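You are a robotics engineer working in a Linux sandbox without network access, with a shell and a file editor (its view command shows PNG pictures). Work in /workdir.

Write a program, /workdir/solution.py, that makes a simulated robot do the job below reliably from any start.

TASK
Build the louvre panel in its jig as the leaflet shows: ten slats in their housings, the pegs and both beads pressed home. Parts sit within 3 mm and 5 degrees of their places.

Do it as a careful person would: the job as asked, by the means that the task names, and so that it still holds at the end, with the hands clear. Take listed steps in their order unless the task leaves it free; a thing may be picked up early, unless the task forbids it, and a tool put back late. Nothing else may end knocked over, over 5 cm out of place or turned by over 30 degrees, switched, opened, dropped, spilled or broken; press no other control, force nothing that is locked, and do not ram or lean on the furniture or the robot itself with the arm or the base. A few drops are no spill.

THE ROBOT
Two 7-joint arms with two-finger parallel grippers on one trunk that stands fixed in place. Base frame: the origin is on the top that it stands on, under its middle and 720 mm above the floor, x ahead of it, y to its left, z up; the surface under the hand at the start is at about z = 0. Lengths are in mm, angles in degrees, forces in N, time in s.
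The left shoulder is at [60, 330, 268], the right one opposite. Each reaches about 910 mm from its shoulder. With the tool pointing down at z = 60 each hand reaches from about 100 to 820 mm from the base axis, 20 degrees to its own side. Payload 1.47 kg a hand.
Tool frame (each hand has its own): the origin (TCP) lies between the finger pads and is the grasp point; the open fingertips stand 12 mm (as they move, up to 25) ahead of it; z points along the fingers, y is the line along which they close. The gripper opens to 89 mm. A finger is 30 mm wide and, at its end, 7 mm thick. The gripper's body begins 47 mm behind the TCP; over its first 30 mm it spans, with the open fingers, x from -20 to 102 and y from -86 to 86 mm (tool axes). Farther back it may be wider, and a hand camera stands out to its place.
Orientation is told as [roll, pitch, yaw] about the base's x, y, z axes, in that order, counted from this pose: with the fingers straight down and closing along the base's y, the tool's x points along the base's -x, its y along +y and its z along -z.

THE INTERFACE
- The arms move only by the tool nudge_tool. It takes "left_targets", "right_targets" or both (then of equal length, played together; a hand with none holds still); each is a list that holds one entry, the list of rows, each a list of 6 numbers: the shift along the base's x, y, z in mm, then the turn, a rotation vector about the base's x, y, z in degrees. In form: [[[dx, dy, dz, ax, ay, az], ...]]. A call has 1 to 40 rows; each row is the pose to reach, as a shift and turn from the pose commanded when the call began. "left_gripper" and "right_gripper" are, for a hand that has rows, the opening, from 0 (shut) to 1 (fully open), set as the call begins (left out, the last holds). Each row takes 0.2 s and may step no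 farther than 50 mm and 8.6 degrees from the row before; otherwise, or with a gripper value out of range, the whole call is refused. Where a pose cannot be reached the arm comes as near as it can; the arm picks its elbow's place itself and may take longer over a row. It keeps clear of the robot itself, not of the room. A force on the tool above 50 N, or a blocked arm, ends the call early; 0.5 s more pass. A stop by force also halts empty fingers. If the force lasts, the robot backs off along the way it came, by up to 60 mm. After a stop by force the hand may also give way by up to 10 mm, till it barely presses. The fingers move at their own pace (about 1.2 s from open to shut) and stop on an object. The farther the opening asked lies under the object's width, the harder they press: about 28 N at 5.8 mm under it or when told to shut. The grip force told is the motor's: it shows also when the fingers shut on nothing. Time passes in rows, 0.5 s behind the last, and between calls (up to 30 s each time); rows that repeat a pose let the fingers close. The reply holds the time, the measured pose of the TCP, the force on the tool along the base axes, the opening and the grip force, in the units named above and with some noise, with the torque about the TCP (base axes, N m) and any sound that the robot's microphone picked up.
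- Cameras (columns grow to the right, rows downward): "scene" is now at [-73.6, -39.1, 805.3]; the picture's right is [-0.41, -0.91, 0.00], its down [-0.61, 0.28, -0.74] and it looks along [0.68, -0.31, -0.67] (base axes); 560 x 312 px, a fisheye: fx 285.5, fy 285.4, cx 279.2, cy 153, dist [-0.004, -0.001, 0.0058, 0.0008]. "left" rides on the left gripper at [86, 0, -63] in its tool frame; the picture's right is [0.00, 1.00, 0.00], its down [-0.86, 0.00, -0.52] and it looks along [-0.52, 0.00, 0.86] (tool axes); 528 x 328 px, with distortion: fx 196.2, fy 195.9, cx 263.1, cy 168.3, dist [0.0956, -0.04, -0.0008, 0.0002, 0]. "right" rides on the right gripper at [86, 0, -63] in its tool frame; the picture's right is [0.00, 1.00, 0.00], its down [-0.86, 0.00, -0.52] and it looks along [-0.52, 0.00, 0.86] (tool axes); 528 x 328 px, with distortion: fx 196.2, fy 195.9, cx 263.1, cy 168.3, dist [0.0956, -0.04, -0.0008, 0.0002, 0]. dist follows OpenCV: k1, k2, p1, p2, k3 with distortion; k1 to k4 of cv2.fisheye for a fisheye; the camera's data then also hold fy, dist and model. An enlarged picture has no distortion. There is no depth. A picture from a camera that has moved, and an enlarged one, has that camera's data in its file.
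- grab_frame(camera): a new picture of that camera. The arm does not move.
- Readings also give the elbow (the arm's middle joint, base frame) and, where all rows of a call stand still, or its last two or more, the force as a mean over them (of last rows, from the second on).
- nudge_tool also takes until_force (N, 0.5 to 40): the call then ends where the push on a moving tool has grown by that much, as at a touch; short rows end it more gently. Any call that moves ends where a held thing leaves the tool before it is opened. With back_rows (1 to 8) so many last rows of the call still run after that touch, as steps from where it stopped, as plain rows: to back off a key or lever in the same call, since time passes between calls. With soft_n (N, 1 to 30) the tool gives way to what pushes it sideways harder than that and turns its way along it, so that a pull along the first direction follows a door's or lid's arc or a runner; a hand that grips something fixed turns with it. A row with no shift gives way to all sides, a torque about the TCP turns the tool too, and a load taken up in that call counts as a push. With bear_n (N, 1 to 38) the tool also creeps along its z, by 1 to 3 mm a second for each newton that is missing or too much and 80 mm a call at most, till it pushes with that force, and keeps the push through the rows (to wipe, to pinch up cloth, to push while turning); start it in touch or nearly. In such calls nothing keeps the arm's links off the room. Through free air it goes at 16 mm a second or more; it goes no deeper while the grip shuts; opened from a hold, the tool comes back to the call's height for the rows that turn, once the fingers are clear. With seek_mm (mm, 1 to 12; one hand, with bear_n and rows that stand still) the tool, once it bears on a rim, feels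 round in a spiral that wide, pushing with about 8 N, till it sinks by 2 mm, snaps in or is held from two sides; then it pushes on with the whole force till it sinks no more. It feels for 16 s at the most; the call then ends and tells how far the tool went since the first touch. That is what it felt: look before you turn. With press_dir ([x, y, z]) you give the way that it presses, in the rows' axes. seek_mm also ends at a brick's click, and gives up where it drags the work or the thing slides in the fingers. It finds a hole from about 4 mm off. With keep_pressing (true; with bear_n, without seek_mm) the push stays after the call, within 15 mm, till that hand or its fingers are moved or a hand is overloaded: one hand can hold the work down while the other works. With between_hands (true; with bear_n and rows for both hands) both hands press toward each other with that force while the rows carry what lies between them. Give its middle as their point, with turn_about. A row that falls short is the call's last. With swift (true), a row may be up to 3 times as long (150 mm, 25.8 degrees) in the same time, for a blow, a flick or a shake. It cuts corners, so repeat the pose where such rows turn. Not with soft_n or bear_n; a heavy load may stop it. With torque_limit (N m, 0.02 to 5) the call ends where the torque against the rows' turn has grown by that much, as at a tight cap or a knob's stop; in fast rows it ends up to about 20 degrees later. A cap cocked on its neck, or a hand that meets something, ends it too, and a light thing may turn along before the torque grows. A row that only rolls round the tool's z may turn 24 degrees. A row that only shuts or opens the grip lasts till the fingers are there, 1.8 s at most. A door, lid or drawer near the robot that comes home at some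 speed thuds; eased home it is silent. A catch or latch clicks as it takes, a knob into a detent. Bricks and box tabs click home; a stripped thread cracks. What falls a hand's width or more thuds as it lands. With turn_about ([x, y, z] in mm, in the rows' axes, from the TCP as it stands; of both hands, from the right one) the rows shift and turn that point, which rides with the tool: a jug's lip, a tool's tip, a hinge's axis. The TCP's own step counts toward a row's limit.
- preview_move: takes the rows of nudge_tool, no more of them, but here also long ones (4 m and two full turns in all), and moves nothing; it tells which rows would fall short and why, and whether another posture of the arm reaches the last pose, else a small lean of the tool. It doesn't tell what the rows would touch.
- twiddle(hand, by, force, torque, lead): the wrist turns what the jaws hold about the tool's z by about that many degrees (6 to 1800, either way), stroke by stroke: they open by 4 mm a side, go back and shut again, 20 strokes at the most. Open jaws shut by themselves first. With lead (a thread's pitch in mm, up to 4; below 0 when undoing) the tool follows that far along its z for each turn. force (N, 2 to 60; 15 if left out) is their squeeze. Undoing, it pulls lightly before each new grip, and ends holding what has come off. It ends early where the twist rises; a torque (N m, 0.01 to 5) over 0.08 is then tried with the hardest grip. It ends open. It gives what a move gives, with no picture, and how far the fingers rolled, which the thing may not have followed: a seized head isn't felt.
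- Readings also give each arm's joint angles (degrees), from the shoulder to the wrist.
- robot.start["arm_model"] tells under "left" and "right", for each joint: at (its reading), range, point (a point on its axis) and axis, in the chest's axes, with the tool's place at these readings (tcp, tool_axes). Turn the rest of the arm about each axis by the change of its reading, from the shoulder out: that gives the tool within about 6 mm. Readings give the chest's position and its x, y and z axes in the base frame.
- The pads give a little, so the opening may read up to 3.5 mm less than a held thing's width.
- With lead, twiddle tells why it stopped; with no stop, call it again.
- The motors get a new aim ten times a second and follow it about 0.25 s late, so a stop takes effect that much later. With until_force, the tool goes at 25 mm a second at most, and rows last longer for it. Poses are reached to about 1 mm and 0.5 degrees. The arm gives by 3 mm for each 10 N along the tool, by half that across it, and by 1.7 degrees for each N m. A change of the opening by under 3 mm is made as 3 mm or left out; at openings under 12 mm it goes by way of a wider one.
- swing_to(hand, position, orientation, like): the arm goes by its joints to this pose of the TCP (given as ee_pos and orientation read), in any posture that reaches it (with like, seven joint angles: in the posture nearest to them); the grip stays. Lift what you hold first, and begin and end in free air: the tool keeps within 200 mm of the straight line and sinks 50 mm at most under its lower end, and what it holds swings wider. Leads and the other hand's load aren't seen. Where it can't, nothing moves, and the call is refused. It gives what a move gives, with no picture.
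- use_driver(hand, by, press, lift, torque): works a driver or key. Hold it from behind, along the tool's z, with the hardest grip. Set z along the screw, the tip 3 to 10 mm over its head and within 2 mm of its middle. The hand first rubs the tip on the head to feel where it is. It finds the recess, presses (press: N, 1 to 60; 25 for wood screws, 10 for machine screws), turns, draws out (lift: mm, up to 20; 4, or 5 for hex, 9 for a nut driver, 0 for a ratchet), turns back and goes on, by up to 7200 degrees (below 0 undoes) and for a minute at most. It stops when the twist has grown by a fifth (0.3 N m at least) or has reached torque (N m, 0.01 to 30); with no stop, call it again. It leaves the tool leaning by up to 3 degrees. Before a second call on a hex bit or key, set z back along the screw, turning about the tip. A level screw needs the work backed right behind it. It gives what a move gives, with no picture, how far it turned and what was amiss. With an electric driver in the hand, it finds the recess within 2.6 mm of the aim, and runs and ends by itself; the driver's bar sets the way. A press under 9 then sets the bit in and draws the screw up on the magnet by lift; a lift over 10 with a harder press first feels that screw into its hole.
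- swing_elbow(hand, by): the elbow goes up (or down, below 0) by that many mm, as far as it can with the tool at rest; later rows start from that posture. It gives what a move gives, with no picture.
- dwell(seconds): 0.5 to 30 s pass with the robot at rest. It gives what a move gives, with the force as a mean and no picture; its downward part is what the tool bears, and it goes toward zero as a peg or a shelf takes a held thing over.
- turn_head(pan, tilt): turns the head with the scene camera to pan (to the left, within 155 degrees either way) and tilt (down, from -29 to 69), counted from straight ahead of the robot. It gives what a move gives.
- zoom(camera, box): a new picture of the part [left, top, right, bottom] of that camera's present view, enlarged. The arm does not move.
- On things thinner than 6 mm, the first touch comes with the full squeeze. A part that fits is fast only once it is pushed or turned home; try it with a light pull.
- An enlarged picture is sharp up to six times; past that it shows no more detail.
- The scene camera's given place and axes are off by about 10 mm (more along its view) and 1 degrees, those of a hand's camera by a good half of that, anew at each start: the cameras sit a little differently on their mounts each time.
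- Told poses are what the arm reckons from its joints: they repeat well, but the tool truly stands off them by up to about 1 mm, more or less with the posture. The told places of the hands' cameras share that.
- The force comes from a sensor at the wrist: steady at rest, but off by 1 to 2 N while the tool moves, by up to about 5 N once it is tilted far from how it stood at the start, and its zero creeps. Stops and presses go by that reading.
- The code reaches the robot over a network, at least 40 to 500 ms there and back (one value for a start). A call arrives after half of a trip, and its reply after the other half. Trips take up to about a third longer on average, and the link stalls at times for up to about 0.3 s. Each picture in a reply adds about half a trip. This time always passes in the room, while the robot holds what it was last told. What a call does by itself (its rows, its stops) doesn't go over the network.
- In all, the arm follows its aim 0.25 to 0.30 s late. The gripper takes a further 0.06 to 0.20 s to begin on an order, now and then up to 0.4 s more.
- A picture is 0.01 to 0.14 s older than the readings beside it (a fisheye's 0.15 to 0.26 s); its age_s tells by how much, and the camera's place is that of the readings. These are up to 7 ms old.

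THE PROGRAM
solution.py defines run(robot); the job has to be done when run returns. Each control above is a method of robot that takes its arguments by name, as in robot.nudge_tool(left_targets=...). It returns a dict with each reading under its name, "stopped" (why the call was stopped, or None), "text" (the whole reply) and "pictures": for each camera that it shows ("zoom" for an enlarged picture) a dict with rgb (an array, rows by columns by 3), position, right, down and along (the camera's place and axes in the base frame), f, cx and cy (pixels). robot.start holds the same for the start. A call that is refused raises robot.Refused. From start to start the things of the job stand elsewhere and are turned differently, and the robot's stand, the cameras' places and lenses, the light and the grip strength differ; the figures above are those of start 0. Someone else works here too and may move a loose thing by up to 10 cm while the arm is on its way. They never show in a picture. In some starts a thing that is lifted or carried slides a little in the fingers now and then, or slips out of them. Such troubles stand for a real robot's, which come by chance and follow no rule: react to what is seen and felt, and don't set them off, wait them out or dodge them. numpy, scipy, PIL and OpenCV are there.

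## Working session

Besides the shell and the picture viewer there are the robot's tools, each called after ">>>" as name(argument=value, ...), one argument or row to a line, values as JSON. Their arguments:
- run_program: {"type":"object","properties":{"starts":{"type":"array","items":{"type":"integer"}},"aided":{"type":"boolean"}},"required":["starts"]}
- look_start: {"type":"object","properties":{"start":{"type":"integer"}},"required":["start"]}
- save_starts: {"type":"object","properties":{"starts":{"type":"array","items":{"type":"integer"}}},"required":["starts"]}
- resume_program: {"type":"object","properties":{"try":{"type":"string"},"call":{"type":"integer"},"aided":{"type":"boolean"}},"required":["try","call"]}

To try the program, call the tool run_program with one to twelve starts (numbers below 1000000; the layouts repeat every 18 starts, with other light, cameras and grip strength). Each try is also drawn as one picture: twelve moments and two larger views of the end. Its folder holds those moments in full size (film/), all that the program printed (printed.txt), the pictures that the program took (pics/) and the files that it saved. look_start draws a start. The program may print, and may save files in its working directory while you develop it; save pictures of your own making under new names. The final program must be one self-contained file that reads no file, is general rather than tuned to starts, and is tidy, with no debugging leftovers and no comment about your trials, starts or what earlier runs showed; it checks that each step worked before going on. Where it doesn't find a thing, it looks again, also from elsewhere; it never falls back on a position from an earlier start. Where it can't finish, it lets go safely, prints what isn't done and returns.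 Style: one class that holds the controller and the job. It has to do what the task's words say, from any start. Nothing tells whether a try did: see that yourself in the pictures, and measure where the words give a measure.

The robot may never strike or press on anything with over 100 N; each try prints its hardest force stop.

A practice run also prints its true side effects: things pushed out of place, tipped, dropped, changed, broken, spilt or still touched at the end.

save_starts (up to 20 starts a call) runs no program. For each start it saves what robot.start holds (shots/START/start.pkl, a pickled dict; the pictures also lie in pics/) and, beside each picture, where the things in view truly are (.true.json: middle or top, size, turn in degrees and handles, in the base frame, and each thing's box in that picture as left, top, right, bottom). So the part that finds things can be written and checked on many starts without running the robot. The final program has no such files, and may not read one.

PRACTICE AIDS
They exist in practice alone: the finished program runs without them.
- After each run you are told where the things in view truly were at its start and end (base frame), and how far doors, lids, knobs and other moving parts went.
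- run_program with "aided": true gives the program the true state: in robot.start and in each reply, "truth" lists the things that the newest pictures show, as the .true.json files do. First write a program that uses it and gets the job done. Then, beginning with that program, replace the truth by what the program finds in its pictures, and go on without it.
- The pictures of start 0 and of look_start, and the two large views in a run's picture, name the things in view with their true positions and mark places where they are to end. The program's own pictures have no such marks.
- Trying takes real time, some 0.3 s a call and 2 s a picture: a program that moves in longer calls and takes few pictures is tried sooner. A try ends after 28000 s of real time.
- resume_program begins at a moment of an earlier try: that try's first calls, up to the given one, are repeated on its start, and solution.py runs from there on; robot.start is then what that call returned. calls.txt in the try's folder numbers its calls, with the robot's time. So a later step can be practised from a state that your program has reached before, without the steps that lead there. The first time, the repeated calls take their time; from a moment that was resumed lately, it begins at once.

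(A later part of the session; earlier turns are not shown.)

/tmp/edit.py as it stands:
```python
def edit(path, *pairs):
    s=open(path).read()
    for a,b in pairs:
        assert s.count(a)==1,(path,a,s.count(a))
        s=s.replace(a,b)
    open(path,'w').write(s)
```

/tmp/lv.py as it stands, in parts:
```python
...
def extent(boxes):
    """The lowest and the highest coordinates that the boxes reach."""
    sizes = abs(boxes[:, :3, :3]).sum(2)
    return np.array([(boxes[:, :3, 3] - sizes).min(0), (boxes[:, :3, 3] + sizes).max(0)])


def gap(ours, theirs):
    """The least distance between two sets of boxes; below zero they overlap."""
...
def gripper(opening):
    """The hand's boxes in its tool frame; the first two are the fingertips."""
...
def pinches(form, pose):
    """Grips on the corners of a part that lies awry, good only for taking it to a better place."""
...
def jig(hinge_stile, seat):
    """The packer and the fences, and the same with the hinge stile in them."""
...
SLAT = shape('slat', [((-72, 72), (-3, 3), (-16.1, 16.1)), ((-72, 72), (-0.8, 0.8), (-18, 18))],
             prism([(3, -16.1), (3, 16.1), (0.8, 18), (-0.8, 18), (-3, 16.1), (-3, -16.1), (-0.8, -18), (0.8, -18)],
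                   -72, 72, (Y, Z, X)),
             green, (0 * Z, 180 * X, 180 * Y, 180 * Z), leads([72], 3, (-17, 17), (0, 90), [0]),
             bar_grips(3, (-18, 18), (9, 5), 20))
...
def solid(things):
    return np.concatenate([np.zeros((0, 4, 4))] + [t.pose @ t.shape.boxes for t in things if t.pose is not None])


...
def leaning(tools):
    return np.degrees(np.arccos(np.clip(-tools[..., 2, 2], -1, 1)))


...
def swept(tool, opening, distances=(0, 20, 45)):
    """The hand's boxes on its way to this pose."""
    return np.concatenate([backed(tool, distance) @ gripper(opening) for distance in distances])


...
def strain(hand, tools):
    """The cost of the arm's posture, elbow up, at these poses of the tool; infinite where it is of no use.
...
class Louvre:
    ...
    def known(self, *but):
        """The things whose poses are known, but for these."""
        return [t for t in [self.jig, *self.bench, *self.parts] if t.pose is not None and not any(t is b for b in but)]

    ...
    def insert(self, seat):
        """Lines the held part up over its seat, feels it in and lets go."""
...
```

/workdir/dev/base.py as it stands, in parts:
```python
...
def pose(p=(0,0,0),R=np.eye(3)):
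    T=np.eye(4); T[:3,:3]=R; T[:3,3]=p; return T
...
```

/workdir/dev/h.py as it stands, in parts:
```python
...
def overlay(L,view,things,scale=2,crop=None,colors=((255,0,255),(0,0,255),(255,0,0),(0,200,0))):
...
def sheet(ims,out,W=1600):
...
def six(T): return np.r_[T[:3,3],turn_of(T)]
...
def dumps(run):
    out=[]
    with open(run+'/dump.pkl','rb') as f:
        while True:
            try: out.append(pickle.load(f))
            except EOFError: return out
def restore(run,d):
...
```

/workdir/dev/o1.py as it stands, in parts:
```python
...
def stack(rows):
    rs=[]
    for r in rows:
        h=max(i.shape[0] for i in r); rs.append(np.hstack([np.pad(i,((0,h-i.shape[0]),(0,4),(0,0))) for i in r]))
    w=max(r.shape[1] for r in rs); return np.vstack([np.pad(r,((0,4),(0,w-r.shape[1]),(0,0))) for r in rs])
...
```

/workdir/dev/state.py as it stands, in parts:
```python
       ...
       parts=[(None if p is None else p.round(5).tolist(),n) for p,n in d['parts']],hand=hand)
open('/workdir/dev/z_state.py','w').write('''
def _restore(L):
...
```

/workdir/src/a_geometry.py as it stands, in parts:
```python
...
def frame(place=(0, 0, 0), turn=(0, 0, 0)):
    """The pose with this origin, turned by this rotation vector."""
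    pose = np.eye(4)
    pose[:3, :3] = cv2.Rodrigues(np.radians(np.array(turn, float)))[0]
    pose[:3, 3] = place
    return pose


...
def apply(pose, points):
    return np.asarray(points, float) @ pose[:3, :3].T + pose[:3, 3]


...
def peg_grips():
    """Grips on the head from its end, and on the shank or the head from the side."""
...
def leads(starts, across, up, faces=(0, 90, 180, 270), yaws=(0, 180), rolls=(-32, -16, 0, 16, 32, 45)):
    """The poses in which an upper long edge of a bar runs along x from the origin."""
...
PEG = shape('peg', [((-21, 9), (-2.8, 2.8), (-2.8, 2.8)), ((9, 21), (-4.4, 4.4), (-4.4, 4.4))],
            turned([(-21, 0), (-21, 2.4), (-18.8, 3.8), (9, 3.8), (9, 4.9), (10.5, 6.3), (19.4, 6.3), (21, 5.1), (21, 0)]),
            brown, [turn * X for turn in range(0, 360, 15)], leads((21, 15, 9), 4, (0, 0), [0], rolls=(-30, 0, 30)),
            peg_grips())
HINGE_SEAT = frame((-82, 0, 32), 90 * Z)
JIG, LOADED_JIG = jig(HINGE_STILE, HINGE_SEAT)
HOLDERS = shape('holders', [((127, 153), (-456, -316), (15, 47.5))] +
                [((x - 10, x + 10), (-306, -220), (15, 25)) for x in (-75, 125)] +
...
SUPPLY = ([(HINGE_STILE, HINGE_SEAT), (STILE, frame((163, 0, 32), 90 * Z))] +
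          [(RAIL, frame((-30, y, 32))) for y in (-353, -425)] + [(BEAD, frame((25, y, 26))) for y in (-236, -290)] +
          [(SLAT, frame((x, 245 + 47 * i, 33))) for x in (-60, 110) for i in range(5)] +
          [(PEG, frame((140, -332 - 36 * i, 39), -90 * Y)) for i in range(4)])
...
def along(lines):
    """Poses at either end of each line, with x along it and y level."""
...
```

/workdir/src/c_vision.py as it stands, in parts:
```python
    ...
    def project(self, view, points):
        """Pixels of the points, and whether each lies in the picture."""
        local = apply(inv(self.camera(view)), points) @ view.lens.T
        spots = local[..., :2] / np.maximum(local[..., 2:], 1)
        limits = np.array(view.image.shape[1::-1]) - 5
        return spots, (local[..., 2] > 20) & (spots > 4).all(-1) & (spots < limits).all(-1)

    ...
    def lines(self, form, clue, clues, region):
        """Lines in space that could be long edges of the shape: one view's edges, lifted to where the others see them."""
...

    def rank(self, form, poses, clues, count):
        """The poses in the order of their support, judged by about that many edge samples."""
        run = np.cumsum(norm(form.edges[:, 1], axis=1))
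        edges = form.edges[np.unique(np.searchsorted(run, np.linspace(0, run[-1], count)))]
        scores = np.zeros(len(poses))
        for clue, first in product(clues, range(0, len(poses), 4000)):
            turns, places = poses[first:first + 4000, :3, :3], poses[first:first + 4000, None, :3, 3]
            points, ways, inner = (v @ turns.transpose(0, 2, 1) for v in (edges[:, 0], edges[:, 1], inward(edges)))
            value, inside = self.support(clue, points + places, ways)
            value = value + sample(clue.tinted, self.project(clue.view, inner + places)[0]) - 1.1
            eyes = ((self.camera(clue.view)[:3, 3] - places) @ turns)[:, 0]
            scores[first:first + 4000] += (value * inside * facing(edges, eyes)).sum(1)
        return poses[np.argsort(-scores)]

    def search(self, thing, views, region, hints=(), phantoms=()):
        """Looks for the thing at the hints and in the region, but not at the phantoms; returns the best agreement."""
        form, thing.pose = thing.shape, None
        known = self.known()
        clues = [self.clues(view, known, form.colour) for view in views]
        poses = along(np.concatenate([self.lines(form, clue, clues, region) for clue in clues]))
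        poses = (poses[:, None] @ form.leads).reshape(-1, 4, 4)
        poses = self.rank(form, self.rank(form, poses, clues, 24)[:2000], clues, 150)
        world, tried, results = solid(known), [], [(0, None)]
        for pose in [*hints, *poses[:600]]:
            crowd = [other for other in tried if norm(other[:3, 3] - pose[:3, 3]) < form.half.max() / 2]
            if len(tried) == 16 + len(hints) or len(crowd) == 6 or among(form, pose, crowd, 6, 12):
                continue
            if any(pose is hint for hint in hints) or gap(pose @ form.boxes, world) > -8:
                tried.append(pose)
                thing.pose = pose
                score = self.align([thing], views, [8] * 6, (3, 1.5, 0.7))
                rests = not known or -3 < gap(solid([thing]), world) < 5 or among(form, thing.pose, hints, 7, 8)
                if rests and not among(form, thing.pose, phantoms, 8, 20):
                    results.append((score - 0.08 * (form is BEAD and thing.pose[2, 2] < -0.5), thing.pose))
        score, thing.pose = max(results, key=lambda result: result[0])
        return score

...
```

```bash
cd /workdir && cat dev/edit.py && cat > /tmp/e1.py <<'EOF'
import sys; sys.path.insert(0,'/workdir/dev')
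from edit import edit
edit('/workdir/src/a_geometry.py',
("""            brown, [turn * X for turn in range(0, 360, 15)], leads((21, 15, 9), 4, (0, 0), [0], rolls=(-30, 0, 30)),
            peg_grips())
""","""            brown, [turn * X for turn in range(0, 360, 15)],
            [frame(turn=yaw * Z) @ frame(turn=-rise * Y) @ frame(-15 * X)
             for rise, step in ((90, 360), (75, 45), (55, 30), (35, 20), (20, 15), (5, 15), (-15, 15))
             for yaw in range(0, 360, step)], peg_grips())
"""))
edit('/workdir/src/c_vision.py',
("""    def rank(self, form, poses, clues, count):
""","""    def heads(self, clues, region, known):
        \"\"\"Poses at the points in space that could be a peg's head, as the views agree on its colour there.\"\"\"
        ranges = [np.arange(-1, 1, 4 / half) for half in norm(region[:3, :3], axis=0)]
        points = apply(region, np.stack(np.meshgrid(*ranges), -1).reshape(-1, 3))
        votes = np.zeros(len(points))
        for clue in clues:
            spots, inside = self.project(clue.view, points)
            column, row = (spots[inside] + 0.5).astype(int).T
            votes[inside] += (cv2.GaussianBlur(clue.tinted, (0, 0), 3)[row, column] - 0.25) * clue.clear[row, column]
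        taken, heads = [apply(t.pose, x * X) for t in known if t.shape is PEG for x in (-15, -5, 5, 15)], []
        for point in points[np.argsort(-votes)[:5000]]:
            if len(heads) < 40 and all(norm(point - other) > 8 for other in taken + heads):
                heads.append(point)
        return np.array([frame(point) for point in heads])

    def rank(self, form, poses, clues, count):
"""),
("""        poses = along(np.concatenate([self.lines(form, clue, clues, region) for clue in clues]))
        poses = (poses[:, None] @ form.leads).reshape(-1, 4, 4)
""","""        if form is PEG:
            poses = self.heads(clues, region, known)
        else:
            poses = along(np.concatenate([self.lines(form, clue, clues, region) for clue in clues]))
        poses = (poses[:, None] @ form.leads).reshape(-1, 4, 4)
"""))
EOF
python3 /tmp/e1.py && cat > dev/p7.py <<'EOF'
from h import *
for run in sorted(glob.glob('../runs/'+sys.argv[1])):
    if not os.path.exists(run+'/dump.pkl'): continue
    D=[d for d in dumps(run) if d['name']=='search' and SUPPLY[d['part']][0] is PEG]
    print(run,len(D)); seen=set()
    for d in D:
        if d['call'] in seen: continue
        seen.add(d['call'])
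        if len(seen)>int(sys.argv[2]): break
        L,p,vs=restore(run,d); t0=time.time()
        s=L.search(p,vs,d['args'][0])
        ks=[t.pose[:3,3] for t in L.known(p) if t.shape is PEG]
        tr=[(t['centre'],t.get('tilt')) for t in (d['truth'] or []) if 'peg' in t['name'] and all(norm(np.array(t['centre'])-k)>6 for k in ks)]
        print(' ',d['call'],len(vs),'region',d['args'][0][:2,3],'%.2f'%s,None if p.pose is None else (p.pose[:3,3],p.pose[:3,0]),tr,'%.1fs'%(time.time()-t0))
EOF
cd dev && python3 p7.py '033*' 4
```

```text
def edit(path, *pairs):
    s=open(path).read()
    for a,b in pairs:
        assert s.count(a)==1,(path,a,s.count(a))
        s=s.replace(a,b)
    open(path,'w').write(s)
../runs/033_start37 133
  146 3 region [ 638.15 -457.87] 0.43 (array([ 641.84, -443.57,   53.46]), array([-0.26, -0.96,  0.04])) [] 1.4s
  262 3 region [ 601.52 -521.08] 0.65 (array([ 601.63, -520.51,   36.41]), array([-0.01,  0.  ,  1.  ])) [([601.0, -521.0, 36.0], 0)] 1.3s
  277 6 region [507.52 -96.56] 0.74 (array([ 601.25, -521.34,   35.5 ]), array([-0.01,  0.01,  1.  ])) [([601.0, -521.0, 36.0], 0)] 2.6s
  286 6 region [507.52 -96.56] 0.74 (array([ 601.25, -521.34,   35.5 ]), array([-0.01,  0.01,  1.  ])) [([601.0, -521.0, 36.0], 0)] 2.6s
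../runs/033_start40 1
  207 3 region [ 638.4  -629.61] 0.40 (array([ 629.32, -641.25,   56.4 ]), array([ 0.62,  0.77, -0.14])) [([638.0, -630.0, 39.0], 0)] 1.3s
../runs/033_start41 156
  148 3 region [ 636.87 -460.72] 0.43 (array([ 622.23, -455.15,   55.37]), array([ 0.94, -0.33, -0.09])) [] 1.3s
  177 3 region [ 607.85 -209.56] 0.58 (array([ 606.84, -210.85,   35.82]), array([ 0.01, -0.01,  1.  ])) [] 1.3s
  192 6 region [506.86 -98.29] 0.53 (array([ 606.73, -211.47,   37.  ]), array([ 0.01, -0.01,  1.  ])) [] 2.8s
  198 3 region [ 606.53 -218.56] 0.57 (array([ 607.04, -210.77,   36.  ]), array([ 0.  , -0.01,  1.  ])) [] 1.3s
../runs/033_start42 315
  217 3 region [ 540.38 -262.29] 0.66 (array([ 540.19, -262.28,   40.19]), array([0.01, 0.01, 1.  ])) [] 1.4s
  228 3 region [ 540.38 -262.29] 0.66 (array([ 540.19, -262.28,   40.19]), array([0.01, 0.01, 1.  ])) [] 1.3s
  237 3 region [ 540.38 -262.29] 0.66 (array([ 540.19, -262.28,   40.19]), array([0.01, 0.01, 1.  ])) [] 1.3s
  252 6 region [506.76 -97.63] 0.61 (array([ 540.07, -262.42,   39.16]), array([-0.02, -0.  ,  1.  ])) [] 2.8s
../runs/033_start46 0
../runs/033_start50 19
  207 3 region [ 632.72 -561.64] 0.70 (array([ 632.39, -561.69,   69.99]), array([-0., -0.,  1.])) [([633.0, -563.0, 70.0], 0)] 1.3s
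  221 6 region [ 506.26 -146.42] 0.75 (array([ 632.21, -561.62,   70.37]), array([-0.02,  0.01,  1.  ])) [([633.0, -563.0, 70.0], 0)] 2.6s
  227 3 region [ 606.85 -626.29] 0.71 (array([ 632.49, -561.3 ,   69.63]), array([-0., -0.,  1.])) [([633.0, -563.0, 70.0], 0)] 1.3s
  233 3 region [ 606.63 -446.29] 0.69 (array([ 632.49, -561.67,   70.19]), array([0.  , 0.01, 1.  ])) [([633.0, -563.0, 70.0], 0)] 1.2s
```

```bash
cd /workdir/dev && ls ../runs/*/dump.pkl | wc -l; python3 p7.py '0[12]*' 3 2>&1 | grep -v ' 0$' | tail -40; python3 p7.py '03[012]*' 3 2>&1 | grep -v ' 0$' | tail -30
```

```text
36
../runs/022_start1 244
  123 3 region [ 638.6  -459.33] 0.44 (array([ 623.08, -453.52,   55.14]), array([ 0.94, -0.33, -0.1 ])) [] 1.4s
  183 3 region [ 637.19 -530.6 ] 0.40 (array([ 622.76, -526.81,   54.76]), array([ 0.97, -0.24, -0.06])) [([637.0, -531.0, 39.0], 0)] 1.3s
  263 3 region [ 579.91 -295.64] 0.57 (array([ 626.4 , -325.72,   22.21]), array([-1.  , -0.06,  0.01])) [([627.0, -326.0, 21.0], 85)] 1.4s
  183 3 region [579.44  43.21] 0.39 (array([574.46,  28.81,  55.19]), array([0.36, 0.92, 0.17])) [([580.0, 43.0, 44.0], 1)] 1.4s
  192 3 region [579.44  43.21] 0.39 (array([574.46,  28.81,  55.19]), array([0.36, 0.92, 0.17])) [] 1.4s
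../runs/030_start23 30
  162 3 region [579.96  44.18] 0.34 (array([565.84,  47.86,  61.14]), array([ 0.94, -0.18,  0.28])) [([580.0, 44.0, 50.0], 2)] 1.4s
  182 3 region [579.65  45.06] 0.39 (array([574.75,  31.12,  58.87]), array([0.36, 0.88, 0.3 ])) [([580.0, 43.0, 49.0], 2)] 1.4s
  202 3 region [580.05  44.18] 0.34 (array([564.88,  41.37,  59.18]), array([0.98, 0.14, 0.12])) [([580.0, 43.0, 47.0], 1)] 1.4s
../runs/030_start26 25
  337 3 region [579.12  41.73] 0.00 None [([579.0, 43.0, 49.0], 1)] 1.4s
  357 3 region [579.46  42.42] 0.36 (array([590.81,  30.86,  56.86]), array([-0.72,  0.69,  0.08])) [([580.0, 43.0, 44.0], 1)] 1.3s
  372 6 region [506.44 -97.92] 0.36 (array([584.4 ,  56.2 ,  55.96]), array([-0.27, -0.95,  0.11])) [] 2.5s
../runs/030_start27 29
  225 3 region [579.49  42.81] 0.32 (array([565.16,  43.89,  60.12]), array([ 0.95, -0.1 ,  0.3 ])) [([580.0, 43.0, 50.0], 1)] 1.2s
  277 3 region [415.11  42.96] 0.37 (array([408.64,  30.04,  60.77]), array([0.44, 0.86, 0.24])) [([416.0, 44.0, 50.0], 1)] 1.3s
  297 3 region [415.15  42.75] 0.42 (array([408.34,  29.29,  55.64]), array([0.46, 0.86, 0.23])) [([416.0, 43.0, 44.0], 1)] 1.3s
../runs/030_start28 25
  229 3 region [528.67 -48.35] 0.00 None [([529.0, -47.0, 50.0], 1)] 1.2s
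  249 3 region [529.43 -48.02] 0.00 None [([530.0, -47.0, 44.0], 1)] 1.2s
  265 6 region [454.97 151.03] 0.36 (array([531.43, -62.4 ,  51.62]), array([-0.12,  0.94,  0.31])) [([530.0, -47.0, 44.0], 1)] 2.6s
../runs/030_start29 14
  160 3 region [578.46  41.3 ] 0.38 (array([569.05,  51.61,  61.9 ]), array([ 0.79, -0.56,  0.26])) [([579.0, 43.0, 51.0], 1)] 1.2s
  180 3 region [580.43  42.66] 0.38 (array([573.43,  28.86,  60.96]), array([0.47, 0.85, 0.22])) [([580.0, 43.0, 50.0], 1)] 1.2s
  200 3 region [580.5   42.13] 0.37 (array([575.6 ,  28.36,  58.71]), array([0.35, 0.9 , 0.28])) [([580.0, 43.0, 48.0], 1)] 1.2s
../runs/030_start33 40
  177 3 region [580.18  43.23] 0.27 (array([ 454.48, -162.59,   54.  ]), array([0.69, 0.7 , 0.18])) [([579.0, 44.0, 50.0], 1)] 1.0s
  197 3 region [580.72  45.05] 0.25 (array([ 453.42, -160.3 ,   56.06]), array([0.7 , 0.69, 0.19])) [([580.0, 43.0, 43.0], 2)] 1.1s
  212 6 region [509.47 -97.43] 0.00 None [] 2.5s
../runs/030_start35 27
  168 3 region [578.49 -57.91] 0.41 (array([592.74, -50.04,  57.85]), array([-0.89, -0.45, -0.  ])) [] 1.2s
  183 6 region [ 505.64 -197.47] 0.40 (array([591.14, -67.3 ,  60.56]), array([-0.72,  0.65, -0.25])) [] 2.5s
  192 6 region [ 505.64 -197.47] 0.40 (array([591.14, -67.3 ,  60.56]), array([-0.72,  0.65, -0.25])) [([580.0, -57.0, 42.0], 1)] 2.5s
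```

```bash
cd /workdir && grep -n "fill slat 10" runs/033_start40/log.txt; awk '/fill slat 10/{f=1} f' runs/033_start40/log.txt | cut -c1-210 | head -50
```

```text
510:> fill slat 10 t=1516
> fill slat 10 t=1516
 plan slat@[469.7  -6.4  27.1 118.8  -6.6  -4.1] 0.2s
 > find slat@None t=1516
  search 0.69 slat@[468.8  -6.2  26.4 118.4  -7.   -3.9] err [0.8 0.8 1.4] yaw -96.0 tilt 119 2.0s
  refit 0.69 last 0.69 slat@[468.8  -6.3  26.  118.1  -6.8  -4. ] err [0.8 0.7 1. ] yaw -96.0 tilt 119 #794
 plan slat@[468.8  -6.3  26.  118.1  -6.8  -4. ] 0.2s
 > find slat@None t=1544
  search 0.69 slat@[468.8  -6.3  26.4 118.5  -7.   -3.9] err [0.8 0.7 1.4] yaw -96.0 tilt 119 1.8s
  refit 0.69 last 0.67 slat@[468.7  -6.   26.4 118.2  -6.9  -3.8] err [0.7 1.  1.4] yaw -96.0 tilt 119 #806
 plan slat@[468.7  -6.   26.4 118.2  -6.9  -3.8] 0.2s
 > find slat@None t=1574
  search 0.69 slat@[468.9  -6.3  25.8 118.3  -6.9  -3.9] err [0.9 0.7 0.8] yaw -96.0 tilt 119 1.7s
  refit 0.69 last 0.66 slat@[468.8  -6.1  25.9 118.   -6.9  -3.9] err [0.8 0.9 0.9] yaw -96.0 tilt 119 #818
 plan slat@[468.8  -6.1  25.9 118.   -6.9  -3.9] 0.2s
 > find slat@None t=1603
  search 0.69 slat@[468.9  -6.2  26.6 118.4  -7.   -3.9] err [0.9 0.8 1.6] yaw -96.0 tilt 119 1.8s
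  refit 0.69 last 0.69 slat@[468.9  -6.2  26.1 118.1  -6.9  -4. ] err [0.9 0.8 1.1] yaw -96.0 tilt 119 #830
 plan slat@[468.9  -6.2  26.1 118.1  -6.9  -4. ] 0.2s
 > find slat@None t=1633
  search 0.69 slat@[469.   -6.3  26.2 118.5  -7.   -3.9] err [1.  0.7 1.2] yaw -96.0 tilt 119 1.8s
  refit 0.70 last 0.69 slat@[468.7  -6.1  26.1 118.4  -6.9  -3.9] err [0.7 0.9 1.1] yaw -96.0 tilt 119 #842
 plan slat@[468.7  -6.1  26.1 118.4  -6.9  -3.9] 0.2s
 > find slat@None t=1662
  search 0.70 slat@[468.8  -6.2  26.1 118.4  -7.1  -3.8] err [0.8 0.8 1.1] yaw -96.0 tilt 119 1.9s
  refit 0.69 last 0.69 slat@[468.9  -6.2  25.9 118.1  -6.9  -4. ] err [0.9 0.8 0.9] yaw -96.0 tilt 119 #854
 plan slat@[468.9  -6.2  25.9 118.1  -6.9  -4. ] 0.2s
 > find slat@None t=1692
  search 0.69 slat@[468.8  -6.3  26.2 118.3  -7.   -3.9] err [0.8 0.7 1.2] yaw -96.0 tilt 119 1.9s
  refit 0.69 last 0.68 slat@[468.8  -6.2  25.9 118.1  -6.9  -4. ] err [0.8 0.8 0.9] yaw -96.0 tilt 119 #866
 plan slat@[468.8  -6.2  25.9 118.1  -6.9  -4. ] 0.2s
 > find slat@None t=1723
  search 0.69 slat@[468.9  -6.3  26.1 118.4  -6.9  -4. ] err [0.9 0.7 1.1] yaw -96.0 tilt 119 1.8s
  refit 0.69 last 0.68 slat@[469.   -6.3  25.9 118.1  -6.9  -4. ] err [1.  0.7 0.9] yaw -96.0 tilt 119 #878
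 plan slat@[469.   -6.3  25.9 118.1  -6.9  -4. ] 0.3s
END t=1760 calls 879 cpu 223
```

```bash
cd /workdir/dev && cat p1.py; cat > p8.py <<'EOF'
from h import *
run='../runs/033_start40'
d=[d for d in dumps(run) if d['name']=='refit'][-1]
L,p,vs=restore(run,d)
print(six(inv(L.jig.pose)@p.pose), extent(inv(L.jig.pose)@p.pose@SLAT.boxes))
G=pinches(SLAT,p.pose); world=solid(L.known(p)); res=[]
for g in G:
    tool=p.pose@g.pose
    res.append((gap(tool@gripper(g.width),world),gap(swept(tool,g.width+6),world),float(leaning(tool)),float(strain('left',tool)),float(strain('right',tool)),g.width,g.depth,*(inv(L.jig.pose)@tool)[:3,3],*tool[:3,2]))
res=np.array(res); print(res[np.argsort(-np.minimum(res[:,0],res[:,1]))[:14]])
sheet([overlay(L,v,[p],2,120) for v in vs],'/workdir/pics/v1.png',1500)
EOF
python3 p8.py
```

```text
from h import *
run=sys.argv[1]; D=dumps(run)
for c in map(int,sys.argv[2:]):
    d=[d for d in D if d['call']<=c][-1]; L,p,vs=restore(run,d); p.pose=d['pose']
    if d['name']=='refit': L.refit(p,vs,(3,)*6,L.slid(p))
    t=time.time(); g=pinches(p.shape,p.pose); ch=sorted(L.ways_to_pick(p,g),key=lambda c:c[0])
    print(c,six(p.pose),len(g),len(ch),'%.1fs'%(time.time()-t))
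    for cost,(h,) in ch[:4]: print('  %.1f'%cost,h.hand,six(p.pose@h.pose@DOWN),'w %.1f o %.1f d %.0f'%(h.width,h.opening,h.depth))
[-29.06 219.44  26.17 118.45  -6.81  -3.96] [[-102.43  195.14   15.75]
 [  44.31  243.73   36.58]]
[[ -1.57  -1.82  12.      inf   1.89  28.38   0.   -47.97 225.11  42.54  -0.02  -0.21  -0.98]
 [ -1.57  -1.82  12.     0.05   0.39  28.38   0.   -47.97 225.11  42.54  -0.02  -0.21  -0.98]
 [ -1.04  -2.32  20.     9.12   3.21  32.38   0.   -55.83 222.51  46.78   0.34  -0.04  -0.94]
 [ -1.04  -2.4   20.     9.38   3.36  32.38   2.   -55.15 222.43  44.9    0.34  -0.04  -0.94]
 [ -1.42  -2.51  20.     9.76   3.58  32.38   5.   -54.13 222.31  42.08   0.34  -0.04  -0.94]
 [ -0.09  -3.03   0.     0.14   0.27  32.38   2.   -48.37 221.65  43.78  -0.    -0.    -1.  ]
 [ -0.09  -3.03   0.     0.14   0.27  32.38   5.   -48.37 221.65  40.78  -0.    -0.    -1.  ]
 [ -0.09  -3.03   0.     0.14   0.27  32.38   0.   -48.37 221.65  45.78  -0.    -0.    -1.  ]
 [ -0.09  -3.03   0.     2.63   2.2   32.38   0.   -48.37 221.65  45.78  -0.    -0.    -1.  ]
 [ -0.09  -3.03   0.     2.63   2.2   32.38   5.   -48.37 221.65  40.78  -0.    -0.    -1.  ]
 [ -0.09  -3.03   0.     2.63   2.2   32.38   2.   -48.37 221.65  43.78  -0.    -0.    -1.  ]
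 [ -2.92  -3.17  23.32    inf   0.93  29.04   0.   -93.36 230.95  44.73   0.31  -0.24  -0.92]
 [ -1.96  -3.44  12.     0.77   0.44  28.38   0.   -86.6  229.55  42.5   -0.02  -0.21  -0.98]
 [ -1.96  -3.44  12.      inf   1.8   28.38   0.   -86.6  229.55  42.5   -0.02  -0.21  -0.98]]
```

View /workdir/pics/v1.png

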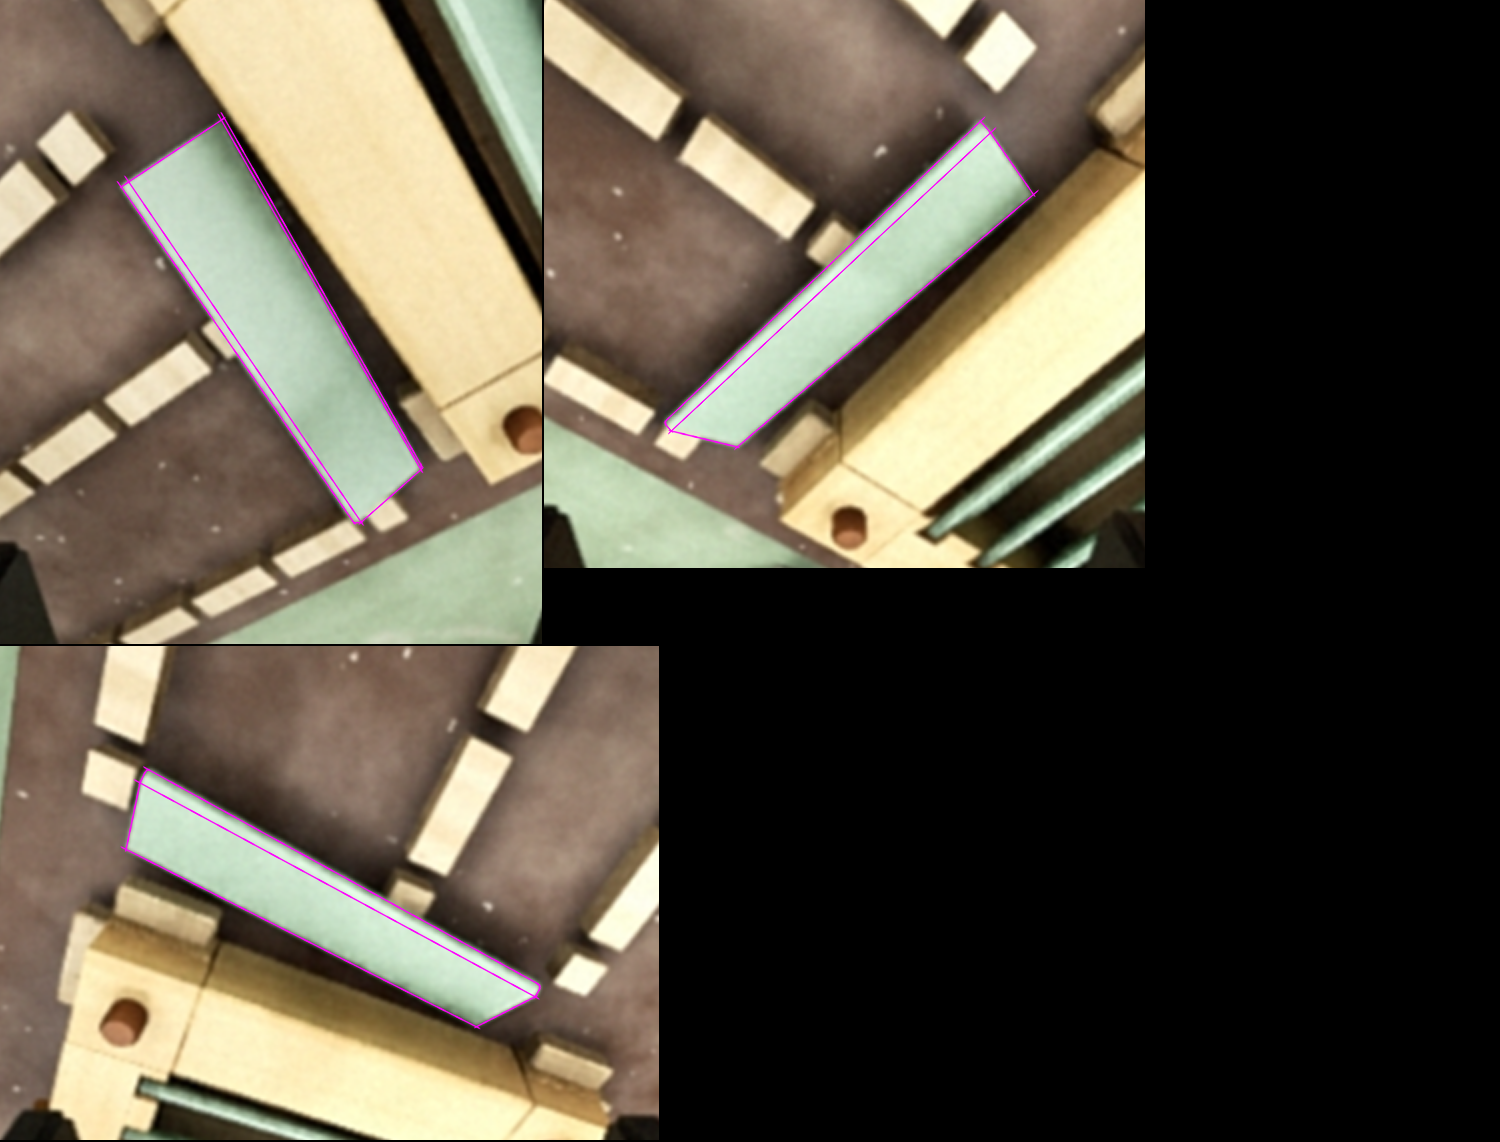

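```bash
cd /workdir && for r in runs/03*; do awk -v r=$(basename $r) '/> fill /{name=$3" "$4} /seek_mm/ && name ~ /peg/ {print r, name, substr($0,1,300)}' $r/log.txt; done | sed -e "s/{'bear_n.*seek_mm': 3}//" -e 's/ T \[.*J \[[^]]*\]//' | cut -c1-260 | head -40; awk '/fill peg/{f=1} f' runs/033_start46/log.txt | cut -c1-200 | grep -B14 -A12 seek_mm | head -70
```

```text
030_start20 peg 1   . #148 r  [581.4, 43.4, 87.8] F [0.0, 0.1, 0.9] row 11 (right hand): it sank and bears again, or is held from two side ['the right tool went since the first touch: [0.1, 0.2, -5.2]']
030_start20 peg 1   . #368 r  [580.6, 41.5, 117.2] F [-0.3, -0.4, 8.8]  ['the right tool went since the first touch: [-0.5, -1.0, -4.4]']
030_start20 peg 1   . #410 r  [579.7, 39.5, 116.7] F [-0.4, -1.5, 0.7] row 11 (right hand): it sank and bears again, or is held from two side ['the right tool went since the first touch: [-0.7, -3.3, -2.9]', 'heard: snap']
030_start20 peg 1   . #421 r  [581.9, 42.8, 113.1] F [0.4, 1.0, 6.4]  ['the right tool went since the first touch: [1.0, -0.2, -3.8]']
030_start20 peg 1   . #432 r  [581.2, 43.3, 108.9] F [-0.4, -2.1, 7.4]  ['the right tool went since the first touch: [0.5, 1.2, -3.8]']
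030_start23 peg 1   . #147 r  [580.0, 43.5, 87.1] F [-0.7, -0.4, 0.0] row 11 (right hand): it sank and bears again, or is held from two side ['the right tool went since the first touch: [0.3, 0.2, -6.2]']
030_start23 peg 2   . #339 r  [415.6, 42.5, 87.1] F [-1.8, -1.2, 1.0] row 11 (right hand): it sank and bears again, or is held from two side ['the right tool went since the first touch: [-0.8, -1.3, -6.4]']
030_start23 peg 3   . #645 r  [580.4, -297.2, 87.6] F [-2.1, -0.6, -0.3] row 11 (right hand): it sank and bears again, or is held from two side ['the right tool went since the first touch: [-0.6, 0.1, -5.2]']
030_start23 peg 4   . #674 r  [415.3, -296.7, 85.9] F [-1.6, -0.7, 0.2] row 11 (right hand): it sank and bears again, or is held from two side ['the right tool went since the first touch: [0.5, -0.2, -6.3]']
030_start26 peg 1   . #323 r  [578.9, 42.0, 86.5] F [0.0, 0.2, -0.3] row 11 (right hand): it sank and bears again, or is held from two side ['the right tool went since the first touch: [-1.5, -0.7, -6.9]']
030_start26 peg 1   . #548 r  [580.2, 43.5, 116.2] F [-0.3, -2.4, 8.5]  ['the right tool went since the first touch: [-0.1, 0.7, -4.9]']
030_start26 peg 1   . #590 r  [581.4, 41.9, 117.8] F [0.0, -1.1, 1.0] row 11 (right hand): it sank and bears again, or is held from two side ['the right tool went since the first touch: [1.1, -0.5, -1.1]', 'heard: snap']
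030_start26 peg 1   . #601 r  [578.6, 40.1, 113.1] F [0.9, 1.3, 7.6]  ['the right tool went since the first touch: [-0.6, -1.2, -4.0]']
030_start26 peg 1   . #612 r  [581.0, 45.0, 109.5] F [0.9, -3.2, 9.1]  ['the right tool went since the first touch: [0.5, 1.7, -3.7]']
030_start27 peg 1   . #211 r  [579.7, 43.0, 87.0] F [-0.5, 0.8, 0.8] row 11 (right hand): it sank and bears again, or is held from two side ['the right tool went since the first touch: [-0.2, 0.1, -6.8]']
030_start27 peg 2   . #263 r  [416.6, 44.5, 87.2] F [-0.8, -0.2, 1.0] row 11 (right hand): it sank and bears again, or is held from two side ['the right tool went since the first touch: [-0.1, 0.4, -6.2]']
030_start27 peg 2   . #586 r  [417.4, 41.6, 104.5] F [-0.6, 0.1, 2.2] row 11 (right hand): it sank and bears again, or is held from two side ['the right tool went since the first touch: [0.2, -2.7, -17.5]']
030_start27 peg 2   . #597 r  [415.7, 39.3, 104.0] F [-1.1, -0.4, 2.3] row 11 (right hand): it sank and bears again, or is held from two side ['the right tool went since the first touch: [0.9, -2.3, -17.7]']
030_start27 peg 2   . #655 l  [412.7, 41.8, 104.9] F [-0.1, -0.3, 2.2] row 11 (left hand): it sank and bears again, or is held from two sides ['the left tool went since the first touch: [-4.3, 1.7, -17.9]']
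030_start27 peg 2   . #666 l  [413.5, 45.5, 115.7] F [0.2, 0.2, 1.6] row 11 (left hand): it sank and bears again, or is held from two sides ['the left tool went since the first touch: [0.1, 0.0, -4.7]', 'heard: snap']
030_start28 peg 1   . #153 l  [526.6, 300.7, 90.3] F [-0.8, 0.0, 1.3] row 10 (left hand): it sank and bears again, or is held from two sides ['the left tool went since the first touch: [0.4, 0.2, -5.6]']
030_start28 peg 2   . #183 r  [363.4, 289.5, 89.4] F [-0.1, -0.7, 0.8] row 11 (right hand): it sank and bears again, or is held from two side ['the right tool went since the first touch: [-0.5, -0.1, -5.5]']
030_start28 peg 3   . #216 r  [529.9, -47.3, 88.1] F [-0.3, -0.6, 1.0] row 11 (right hand): it sank and bears again, or is held from two side ['the right tool went since the first touch: [0.2, 0.2, -5.6]']
030_start28 peg 3   . #447 r  [530.8, -46.9, 101.9] F [-0.8, -0.4, 1.3] row 11 (right hand): it sank and bears again, or is held from two side ['the right tool went since the first touch: [0.3, -0.6, -19.6]']
030_start28 peg 3   . #506 l  [530.9, -48.0, 116.8] F [-0.4, 0.2, 7.7]  ['the left tool went since the first touch: [0.8, -0.4, -4.5]']
030_start28 peg 3   . #517 l  [529.9, -50.0, 114.7] F [0.5, -0.3, 1.1] row 11 (left hand): it sank and bears again, or is held from two sides ['the left tool went since the first touch: [-0.6, -2.1, -1.8]', 'heard: snap']
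030_start28 peg 3   . #528 l  [526.4, -45.5, 109.4] F [0.2, 0.4, 9.8]  ['the left tool went since the first touch: [-2.3, 1.2, -4.7]']
030_start29 peg 1   . #145 r  [580.6, 43.4, 88.2] F [0.1, -0.1, 0.3] row 11 (right hand): it sank and bears again, or is held from two side ['the right tool went since the first touch: [0.6, 0.5, -6.1]']
030_start29 peg 2   . #293 r  [416.3, 43.9, 88.1] F [-0.2, 0.6, 0.8] row 11 (right hand): it sank and bears again, or is held from two side ['the right tool went since the first touch: [-0.2, 0.3, -5.8]']
030_start29 peg 3   . #485 r  [580.8, -297.7, 87.6] F [0.3, 0.0, 0.2] row 11 (right hand): it sank and bears again, or is held from two side ['the right tool went since the first touch: [-0.7, 0.5, -6.2]']
030_start29 peg 4   . #514 r  [419.1, -295.4, 83.7] F [-0.9, -0.7, 0.9] row 11 (right hand): it sank and bears again, or is held from two side ['the right tool went since the first touch: [1.7, 2.4, -9.7]']
030_start33 peg 1   . #162 r  [580.4, 43.4, 87.1] F [-0.2, 0.0, 0.6] row 11 (right hand): it sank and bears again, or is held from two side ['the right tool went since the first touch: [0.3, -0.4, -6.7]']
030_start33 peg 2   . #331 r  [416.6, 44.0, 86.6] F [0.3, -0.7, 0.9] row 11 (right hand): it sank and bears again, or is held from two side ['the right tool went since the first touch: [-1.0, -0.1, -6.3]']
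030_start33 peg 3   . #457 r  [582.4, -297.6, 87.4] F [-0.8, -0.6, 1.3] row 11 (right hand): it sank and bears again, or is held from two side ['the right tool went since the first touch: [0.1, 0.0, -6.5]']
030_start33 peg 3   . #693 r  [582.4, -302.9, 101.5] F [-0.2, -0.2, 0.6] row 11 (right hand): it sank and bears again, or is held from two side ['the right tool went since the first touch: [0.1, -5.6, -23.1]']
030_start33 peg 3   . #708 r  [577.5, -303.8, 115.2] F [-0.2, -0.6, 7.1]  ['the right tool went since the first touch: [0.2, 0.7, -4.5]']
030_start33 peg 3   . #780 r  [579.7, -300.2, 117.2] F [-0.2, 0.0, 0.9] row 11 (right hand): it sank and bears again, or is held from two side ['the right tool went since the first touch: [-0.8, -2.7, -3.4]', 'heard: snap']
030_start33 peg 3   . #791 r  [580.0, -297.6, 112.8] F [1.7, -0.5, 7.5]  ['the right tool went since the first touch: [-0.5, -0.3, -4.2]']
030_start33 peg 3   . #802 r  [582.1, -297.1, 109.0] F [0.9, 1.6, 6.7]  ['the right tool went since the first touch: [1.6, 0.0, -3.7]']
030_start35 peg 1   . #153 r  [579.1, -56.6, 86.9] F [-0.2, -0.1, 1.0] row 11 (right hand): it sank and bears again, or is held from two side ['the right tool went since the first touch: [-0.8, 0.4, -7.0]']
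  refit 0.73 last 0.72 peg@[ 586.9 -207.2   39.    76.9  -64.    77. ] err [-0.1 73.8  0. ] yaw 90.0 tilt 0 #136
  refit 0.80 last 0.70 peg@[ 587.  -207.1   39.    77.1  -63.9   77.1] err [ 0.  73.9 -0. ] yaw 90.0 tilt 0 #139
  . #141 l {'until_force': 4} [580.7, -203.3, 76.0] F [0.1, -0.1, -0.2] T [0.0, 0.01, 0.0] w 31.3 J [32, 52, 20, 77, -36, 33, 34]  
  . #142 l  [580.9, -203.6, 77.7] F [-0.4, 0.0, 2.8] T [0.04, -0.03, 0.02] w 12.8 J [32, 52, 20, 77, -36, 33, 34]  
   refit 0.48 last 0.42 peg@[ 588.9 -207.9   87.6   71.6  -64.4   82.9] err [ 1.9 73.1 48.6] yaw 90.0 tilt 0 #145
   held [ 38.9   3.9  -3.5  30.6 102.1  42.2]
 > insert peg 1 t=296
   refit 0.47 last 0.44 peg@[527.4 296.4 109.6   4.5 -86.5  -4. ] err [-59.6 577.4  70.6] yaw 90.0 tilt 0 #149
   held [ 37.8   6.5   3.8  72.   65.  112.7]
  frame 0.63 [446.22, 124.53, 0.05]
   refit 0.56 last 0.50 peg@[527.9 294.2  89.1  -0.  -90.3   0.3] err [-59.1 575.2  50.1] yaw 90.0 tilt 0 #152
   held [ 37.5   6.6   3.7  72.1  64.8 112.5]
  frame 0.69 [446.36, 124.4, 0.06]
  . #154 l {'until_force': 5} [524.1, 300.8, 95.8] F [-0.1, 0.2, -1.6] T [0.01, 0.02, 0.01] w 12.8 J [-64, 13, 62, 139, 24, 26, -85] row 17 (left hand): TOUCH; the commanded pose now lies on the row's
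  . #155 l {'bear_n': 10, 'seek_mm': 3} [525.5, 301.3, 85.4] F [0.8, 0.5, 4.7] T [-0.03, -0.09, -0.01] w 12.8 J [-62, 15, 60, 139, 24, 23, -85]  ['the left tool went since the first touch: [-0.1, 1.0,
 > press peg@[528.2 294.5  48.    0.  -90.    0.1] peg 1 35 t=336
  . #158 l  [528.1, 294.6, 138.8] F [-0.1, 0.1, 0.3] T [-0.01, -0.01, 0.01] w 0.0 J [-47, 10, 52, 125, -11, 49, 12]  
  . #161 l {'until_force': 3} [528.4, 294.5, 94.3] F [-0.3, 0.1, 0.8] T [-0.03, -0.03, 0.01] w 0.0 J [-44, 17, 50, 126, -19, 44, 18] row 14 (left hand): TOUCH; the commanded pose now lies on the row's
  . #162 l {'bear_n': 35} [527.5, 294.1, 83.4] F [-1.8, -0.5, 35.1] T [-0.01, -0.03, 0.01] w 0.0 J [-43, 18, 48, 128, -21, 41, 19]  ['heard: snap']
> fill peg 2 t=354
 > pick right grip [37.5  3.1 -3.1 31.4 98.9 41. ] w13 o31 of peg@[ 586.9 -244.    39.1   61.1  -74.    61.2] t=354
  refit 0.75 last 0.71 peg@[ 587.2 -244.    39.1   61.   -74.1   61.1] err [ 0.2 37.   0.1] yaw 90.0 tilt 0 #167
  refit 0.80 last 0.68 peg@[ 587.2 -244.    39.1   60.9  -74.1   61.1] err [ 0.2 37.   0.1] yaw 90.0 tilt 0 #170
  . #172 r {'until_force': 4} [585.4, -240.2, 76.7] F [-0.5, 0.8, 2.8] T [-0.08, 0.0, -0.02] w 31.3 J [10, 21, 4, 118, -25, 38, 89]  
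  . #173 r  [584.8, -240.3, 77.2] F [-1.0, 0.6, 4.3] T [-0.09, 0.03, -0.02] w 12.8 J [10, 21, 4, 118, -25, 38, 89]  
   refit 0.54 last 0.49 peg@[ 587.1 -244.3   86.6   60.9  -74.2   60.9] err [ 0.1 36.7 47.6] yaw 90.0 tilt 0 #176
   held [37.8  3.2 -3.4 31.3 98.7 41. ]
 > insert peg 2 t=374
   refit 0.61 last 0.56 peg@[364.5 294.9 108.7   0.3 -90.5  -0.4] err [-222.5  575.9   69.7] yaw 90.0 tilt 0 #180
   held [  37.6   -4.3    2.7  -80.8   60.1 -103.6]
  frame 0.67 [447.06, 123.82, 0.09]
   refit 0.62 last 0.56 peg@[364.6 293.4  88.8  -0.3 -90.1   0.2] err [-0.4  0.4 -0.2] yaw -154.0 tilt 1 #183
   held [  37.7   -4.4    2.6  -80.7   60.3 -103.8]
  frame 0.67 [446.76, 123.87, 0.05]
  . #185 r {'until_force': 5} [362.5, 290.3, 95.7] F [0.2, 0.3, 0.3] T [0.08, -0.03, 0.01] w 12.8 J [40, 46, 32, 83, -33, 45, 23] row 20 (right hand): TOUCH; the commanded pose now lies on the row's l
  . #186 r {'bear_n': 10, 'seek_mm': 3} [362.9, 290.3, 90.5] F [-0.5, -0.9, 1.0] T [0.08, -0.04, 0.0] w 12.8 J [40, 46, 32, 84, -33, 43, 23] row 11 (right hand): it sank and bears again, or is held fr
 > press peg@[364.6 293.8  52.9   0.  -90.    0.1] peg 2 35 t=401
  . #190 l  [364.7, 293.5, 138.9] F [-0.1, 0.2, 0.2] T [-0.04, -0.01, 0.01] w 0.0 J [-41, -36, 48, 155, 32, 55, -18]  
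  . #193 l {'until_force': 3} [365.2, 293.9, 97.6] F [0.0, -0.1, 0.4] T [-0.01, -0.01, 0.01] w 0.0 J [-15, -20, 23, 160, 13, 40, -3] row 12 (left hand): TOUCH; the commanded pose now lies on the row's
  . #194 l {'bear_n': 35} [364.4, 292.0, 83.4] F [0.1, -0.3, 35.2] T [-0.04, 0.05, 0.02] w 0.0 J [-15, -18, 24, 161, 13, 35, -2]  ['heard: snap']
> fill peg 3 t=423
 > pick right grip [36.1 -0.   0.  69.3 69.3 69.3] w13 o31 of peg@[ 586.9 -280.1   39.1   65.2  -71.7   65.3] t=423
  refit 0.76 last 0.68 peg@[ 587.3 -279.9   39.1   65.2  -71.7   65.3] err [0.3 1.1 0.1] yaw 90.0 tilt 0 #199
  refit 0.76 last 0.60 peg@[ 587.4 -279.9   39.1   65.3  -71.7   65.4] err [0.4 1.1 0.1] yaw 90.0 tilt 0 #202
  . #204 r {'until_force': 4} [587.0, -279.8, 74.8] F [0.1, 0.0, -0.5] T [-0.01, 0.01, 0.01] w 30.7 J [-4, 23, 10, 114, -6, 43, 15]  
  . #205 r  [587.0, -279.9, 74.8] F [0.0, -0.7, -0.4] T [-0.03, 0.01, 0.01] w 12.8 J [-4, 23, 10, 114, -6, 43, 15]  
   refit 0.52 last 0.50 peg@[ 587.7 -278.9   89.7   65.7  -71.7   65.1] err [-0.3  1.1 -0.3] yaw 91.0 tilt 0 #208
   held [36.4  0.2  0.5 69.2 69.9 69.6]
 > insert peg 3 t=442
   refit 0.56 last 0.49 peg@[528.9 -45.8 109.    0.1 -90.1   0.1] err [-0.1  1.2 -0. ] yaw 126.0 tilt 0 #212
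   held [  36.5   -0.6    0.1 -110.    29.5 -110.8]
  frame 0.67 [447.01, 123.65, 0.23]
   refit 0.58 last 0.50 peg@[529.1 -46.   89.7   0.2 -90.4   0.1] err [ 0.1  1.  -0.3] yaw 126.0 tilt 0 #215
   held [  36.    -0.5   -0.  -110.3   29.6 -110.5]
  frame 0.67 [446.96, 123.64, 0.25]
  . #217 r {'until_force': 5} [530.2, -45.7, 105.9] F [-0.3, -0.3, 0.3] T [0.02, -0.04, 0.02] w 12.8 J [12, 25, 22, 108, -12, 50, 9] row 12 (right hand): TOUCH; the commanded pose now lies on the row'
  . #218 r {'bear_n': 10, 'seek_mm': 3} [530.7, -49.7, 87.8] F [-0.2, -0.1, 0.9] T [-0.04, 0.06, 0.0] w 12.8 J [12, 26, 21, 109, -12, 47, 9] row 11 (right hand): it sank and bears again, or is held fr
 > press peg@[529.7 -46.   51.8   0.2 -90.    0.2] peg 3 35 t=469
  . #221 r  [530.0, -45.5, 138.8] F [0.0, 0.2, -0.6] T [-0.04, 0.0, 0.0] w 0.0 J [16, 21, 17, 106, -8, 54, 36]  
  . #223 r {'until_force': 3} [530.3, -45.7, 98.5] F [0.1, 0.3, 0.5] T [-0.06, 0.05, 0.0] w 0.0 J [16, 25, 16, 108, -9, 49, 37] row 12 (right hand): TOUCH; the commanded pose now lies on the row's l 
  . #224 r {'bear_n': 35} [530.0, -38.7, 96.5] F [-0.4, 3.6, 33.3] T [-0.01, 0.04, -0.01] w 0.0 J [16, 25, 17, 108, -9, 47, 37]  
 > press peg@[529.7 -46.   51.8   0.2 -90.    0.2] peg 3 35 t=483
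  . #226 r  [529.9, -45.6, 139.6] F [0.1, 0.0, -0.3] T [0.0, 0.02, 0.0] w 0.0 J [16, 21, 17, 105, -8, 55, 36]  
  . #228 r {'until_force': 3} [530.7, -45.9, 98.4] F [0.2, 0.1, 0.5] T [-0.04, 0.04, -0.01] w 0.0 J [17, 25, 16, 107, -9, 49, 37] row 12 (right hand): TOUCH; the commanded pose now lies on the row's l
  . #229 r {'bear_n': 35} [530.5, -40.0, 96.8] F [-0.3, 3.1, 33.8] T [-0.04, 0.09, -0.02] w 0.0 J [17, 25, 16, 108, -9, 47, 38]  
 > press peg@[529.7 -46.   51.8   0.2 -90.    0.2] peg 3 35 t=496
  . #231 r  [530.2, -45.2, 139.0] F [0.4, -0.1, 0.1] T [0.01, 0.08, 0.01] w 0.0 J [16, 21, 17, 105, -8, 54, 36]  
  . #233 r {'until_force': 3} [529.3, -45.4, 98.3] F [0.3, -0.5, -0.1] T [0.03, 0.08, 0.0] w 0.0 J [17, 25, 16, 108, -9, 49, 37] row 12 (right hand): TOUCH; the commanded pose now lies on the row's l 
  . #234 r {'bear_n': 35} [529.9, -39.7, 96.8] F [-0.1, 2.6, 34.4] T [-0.1, 0.08, -0.01] w 0.0 J [18, 25, 16, 107, -9, 49, 38]  
```

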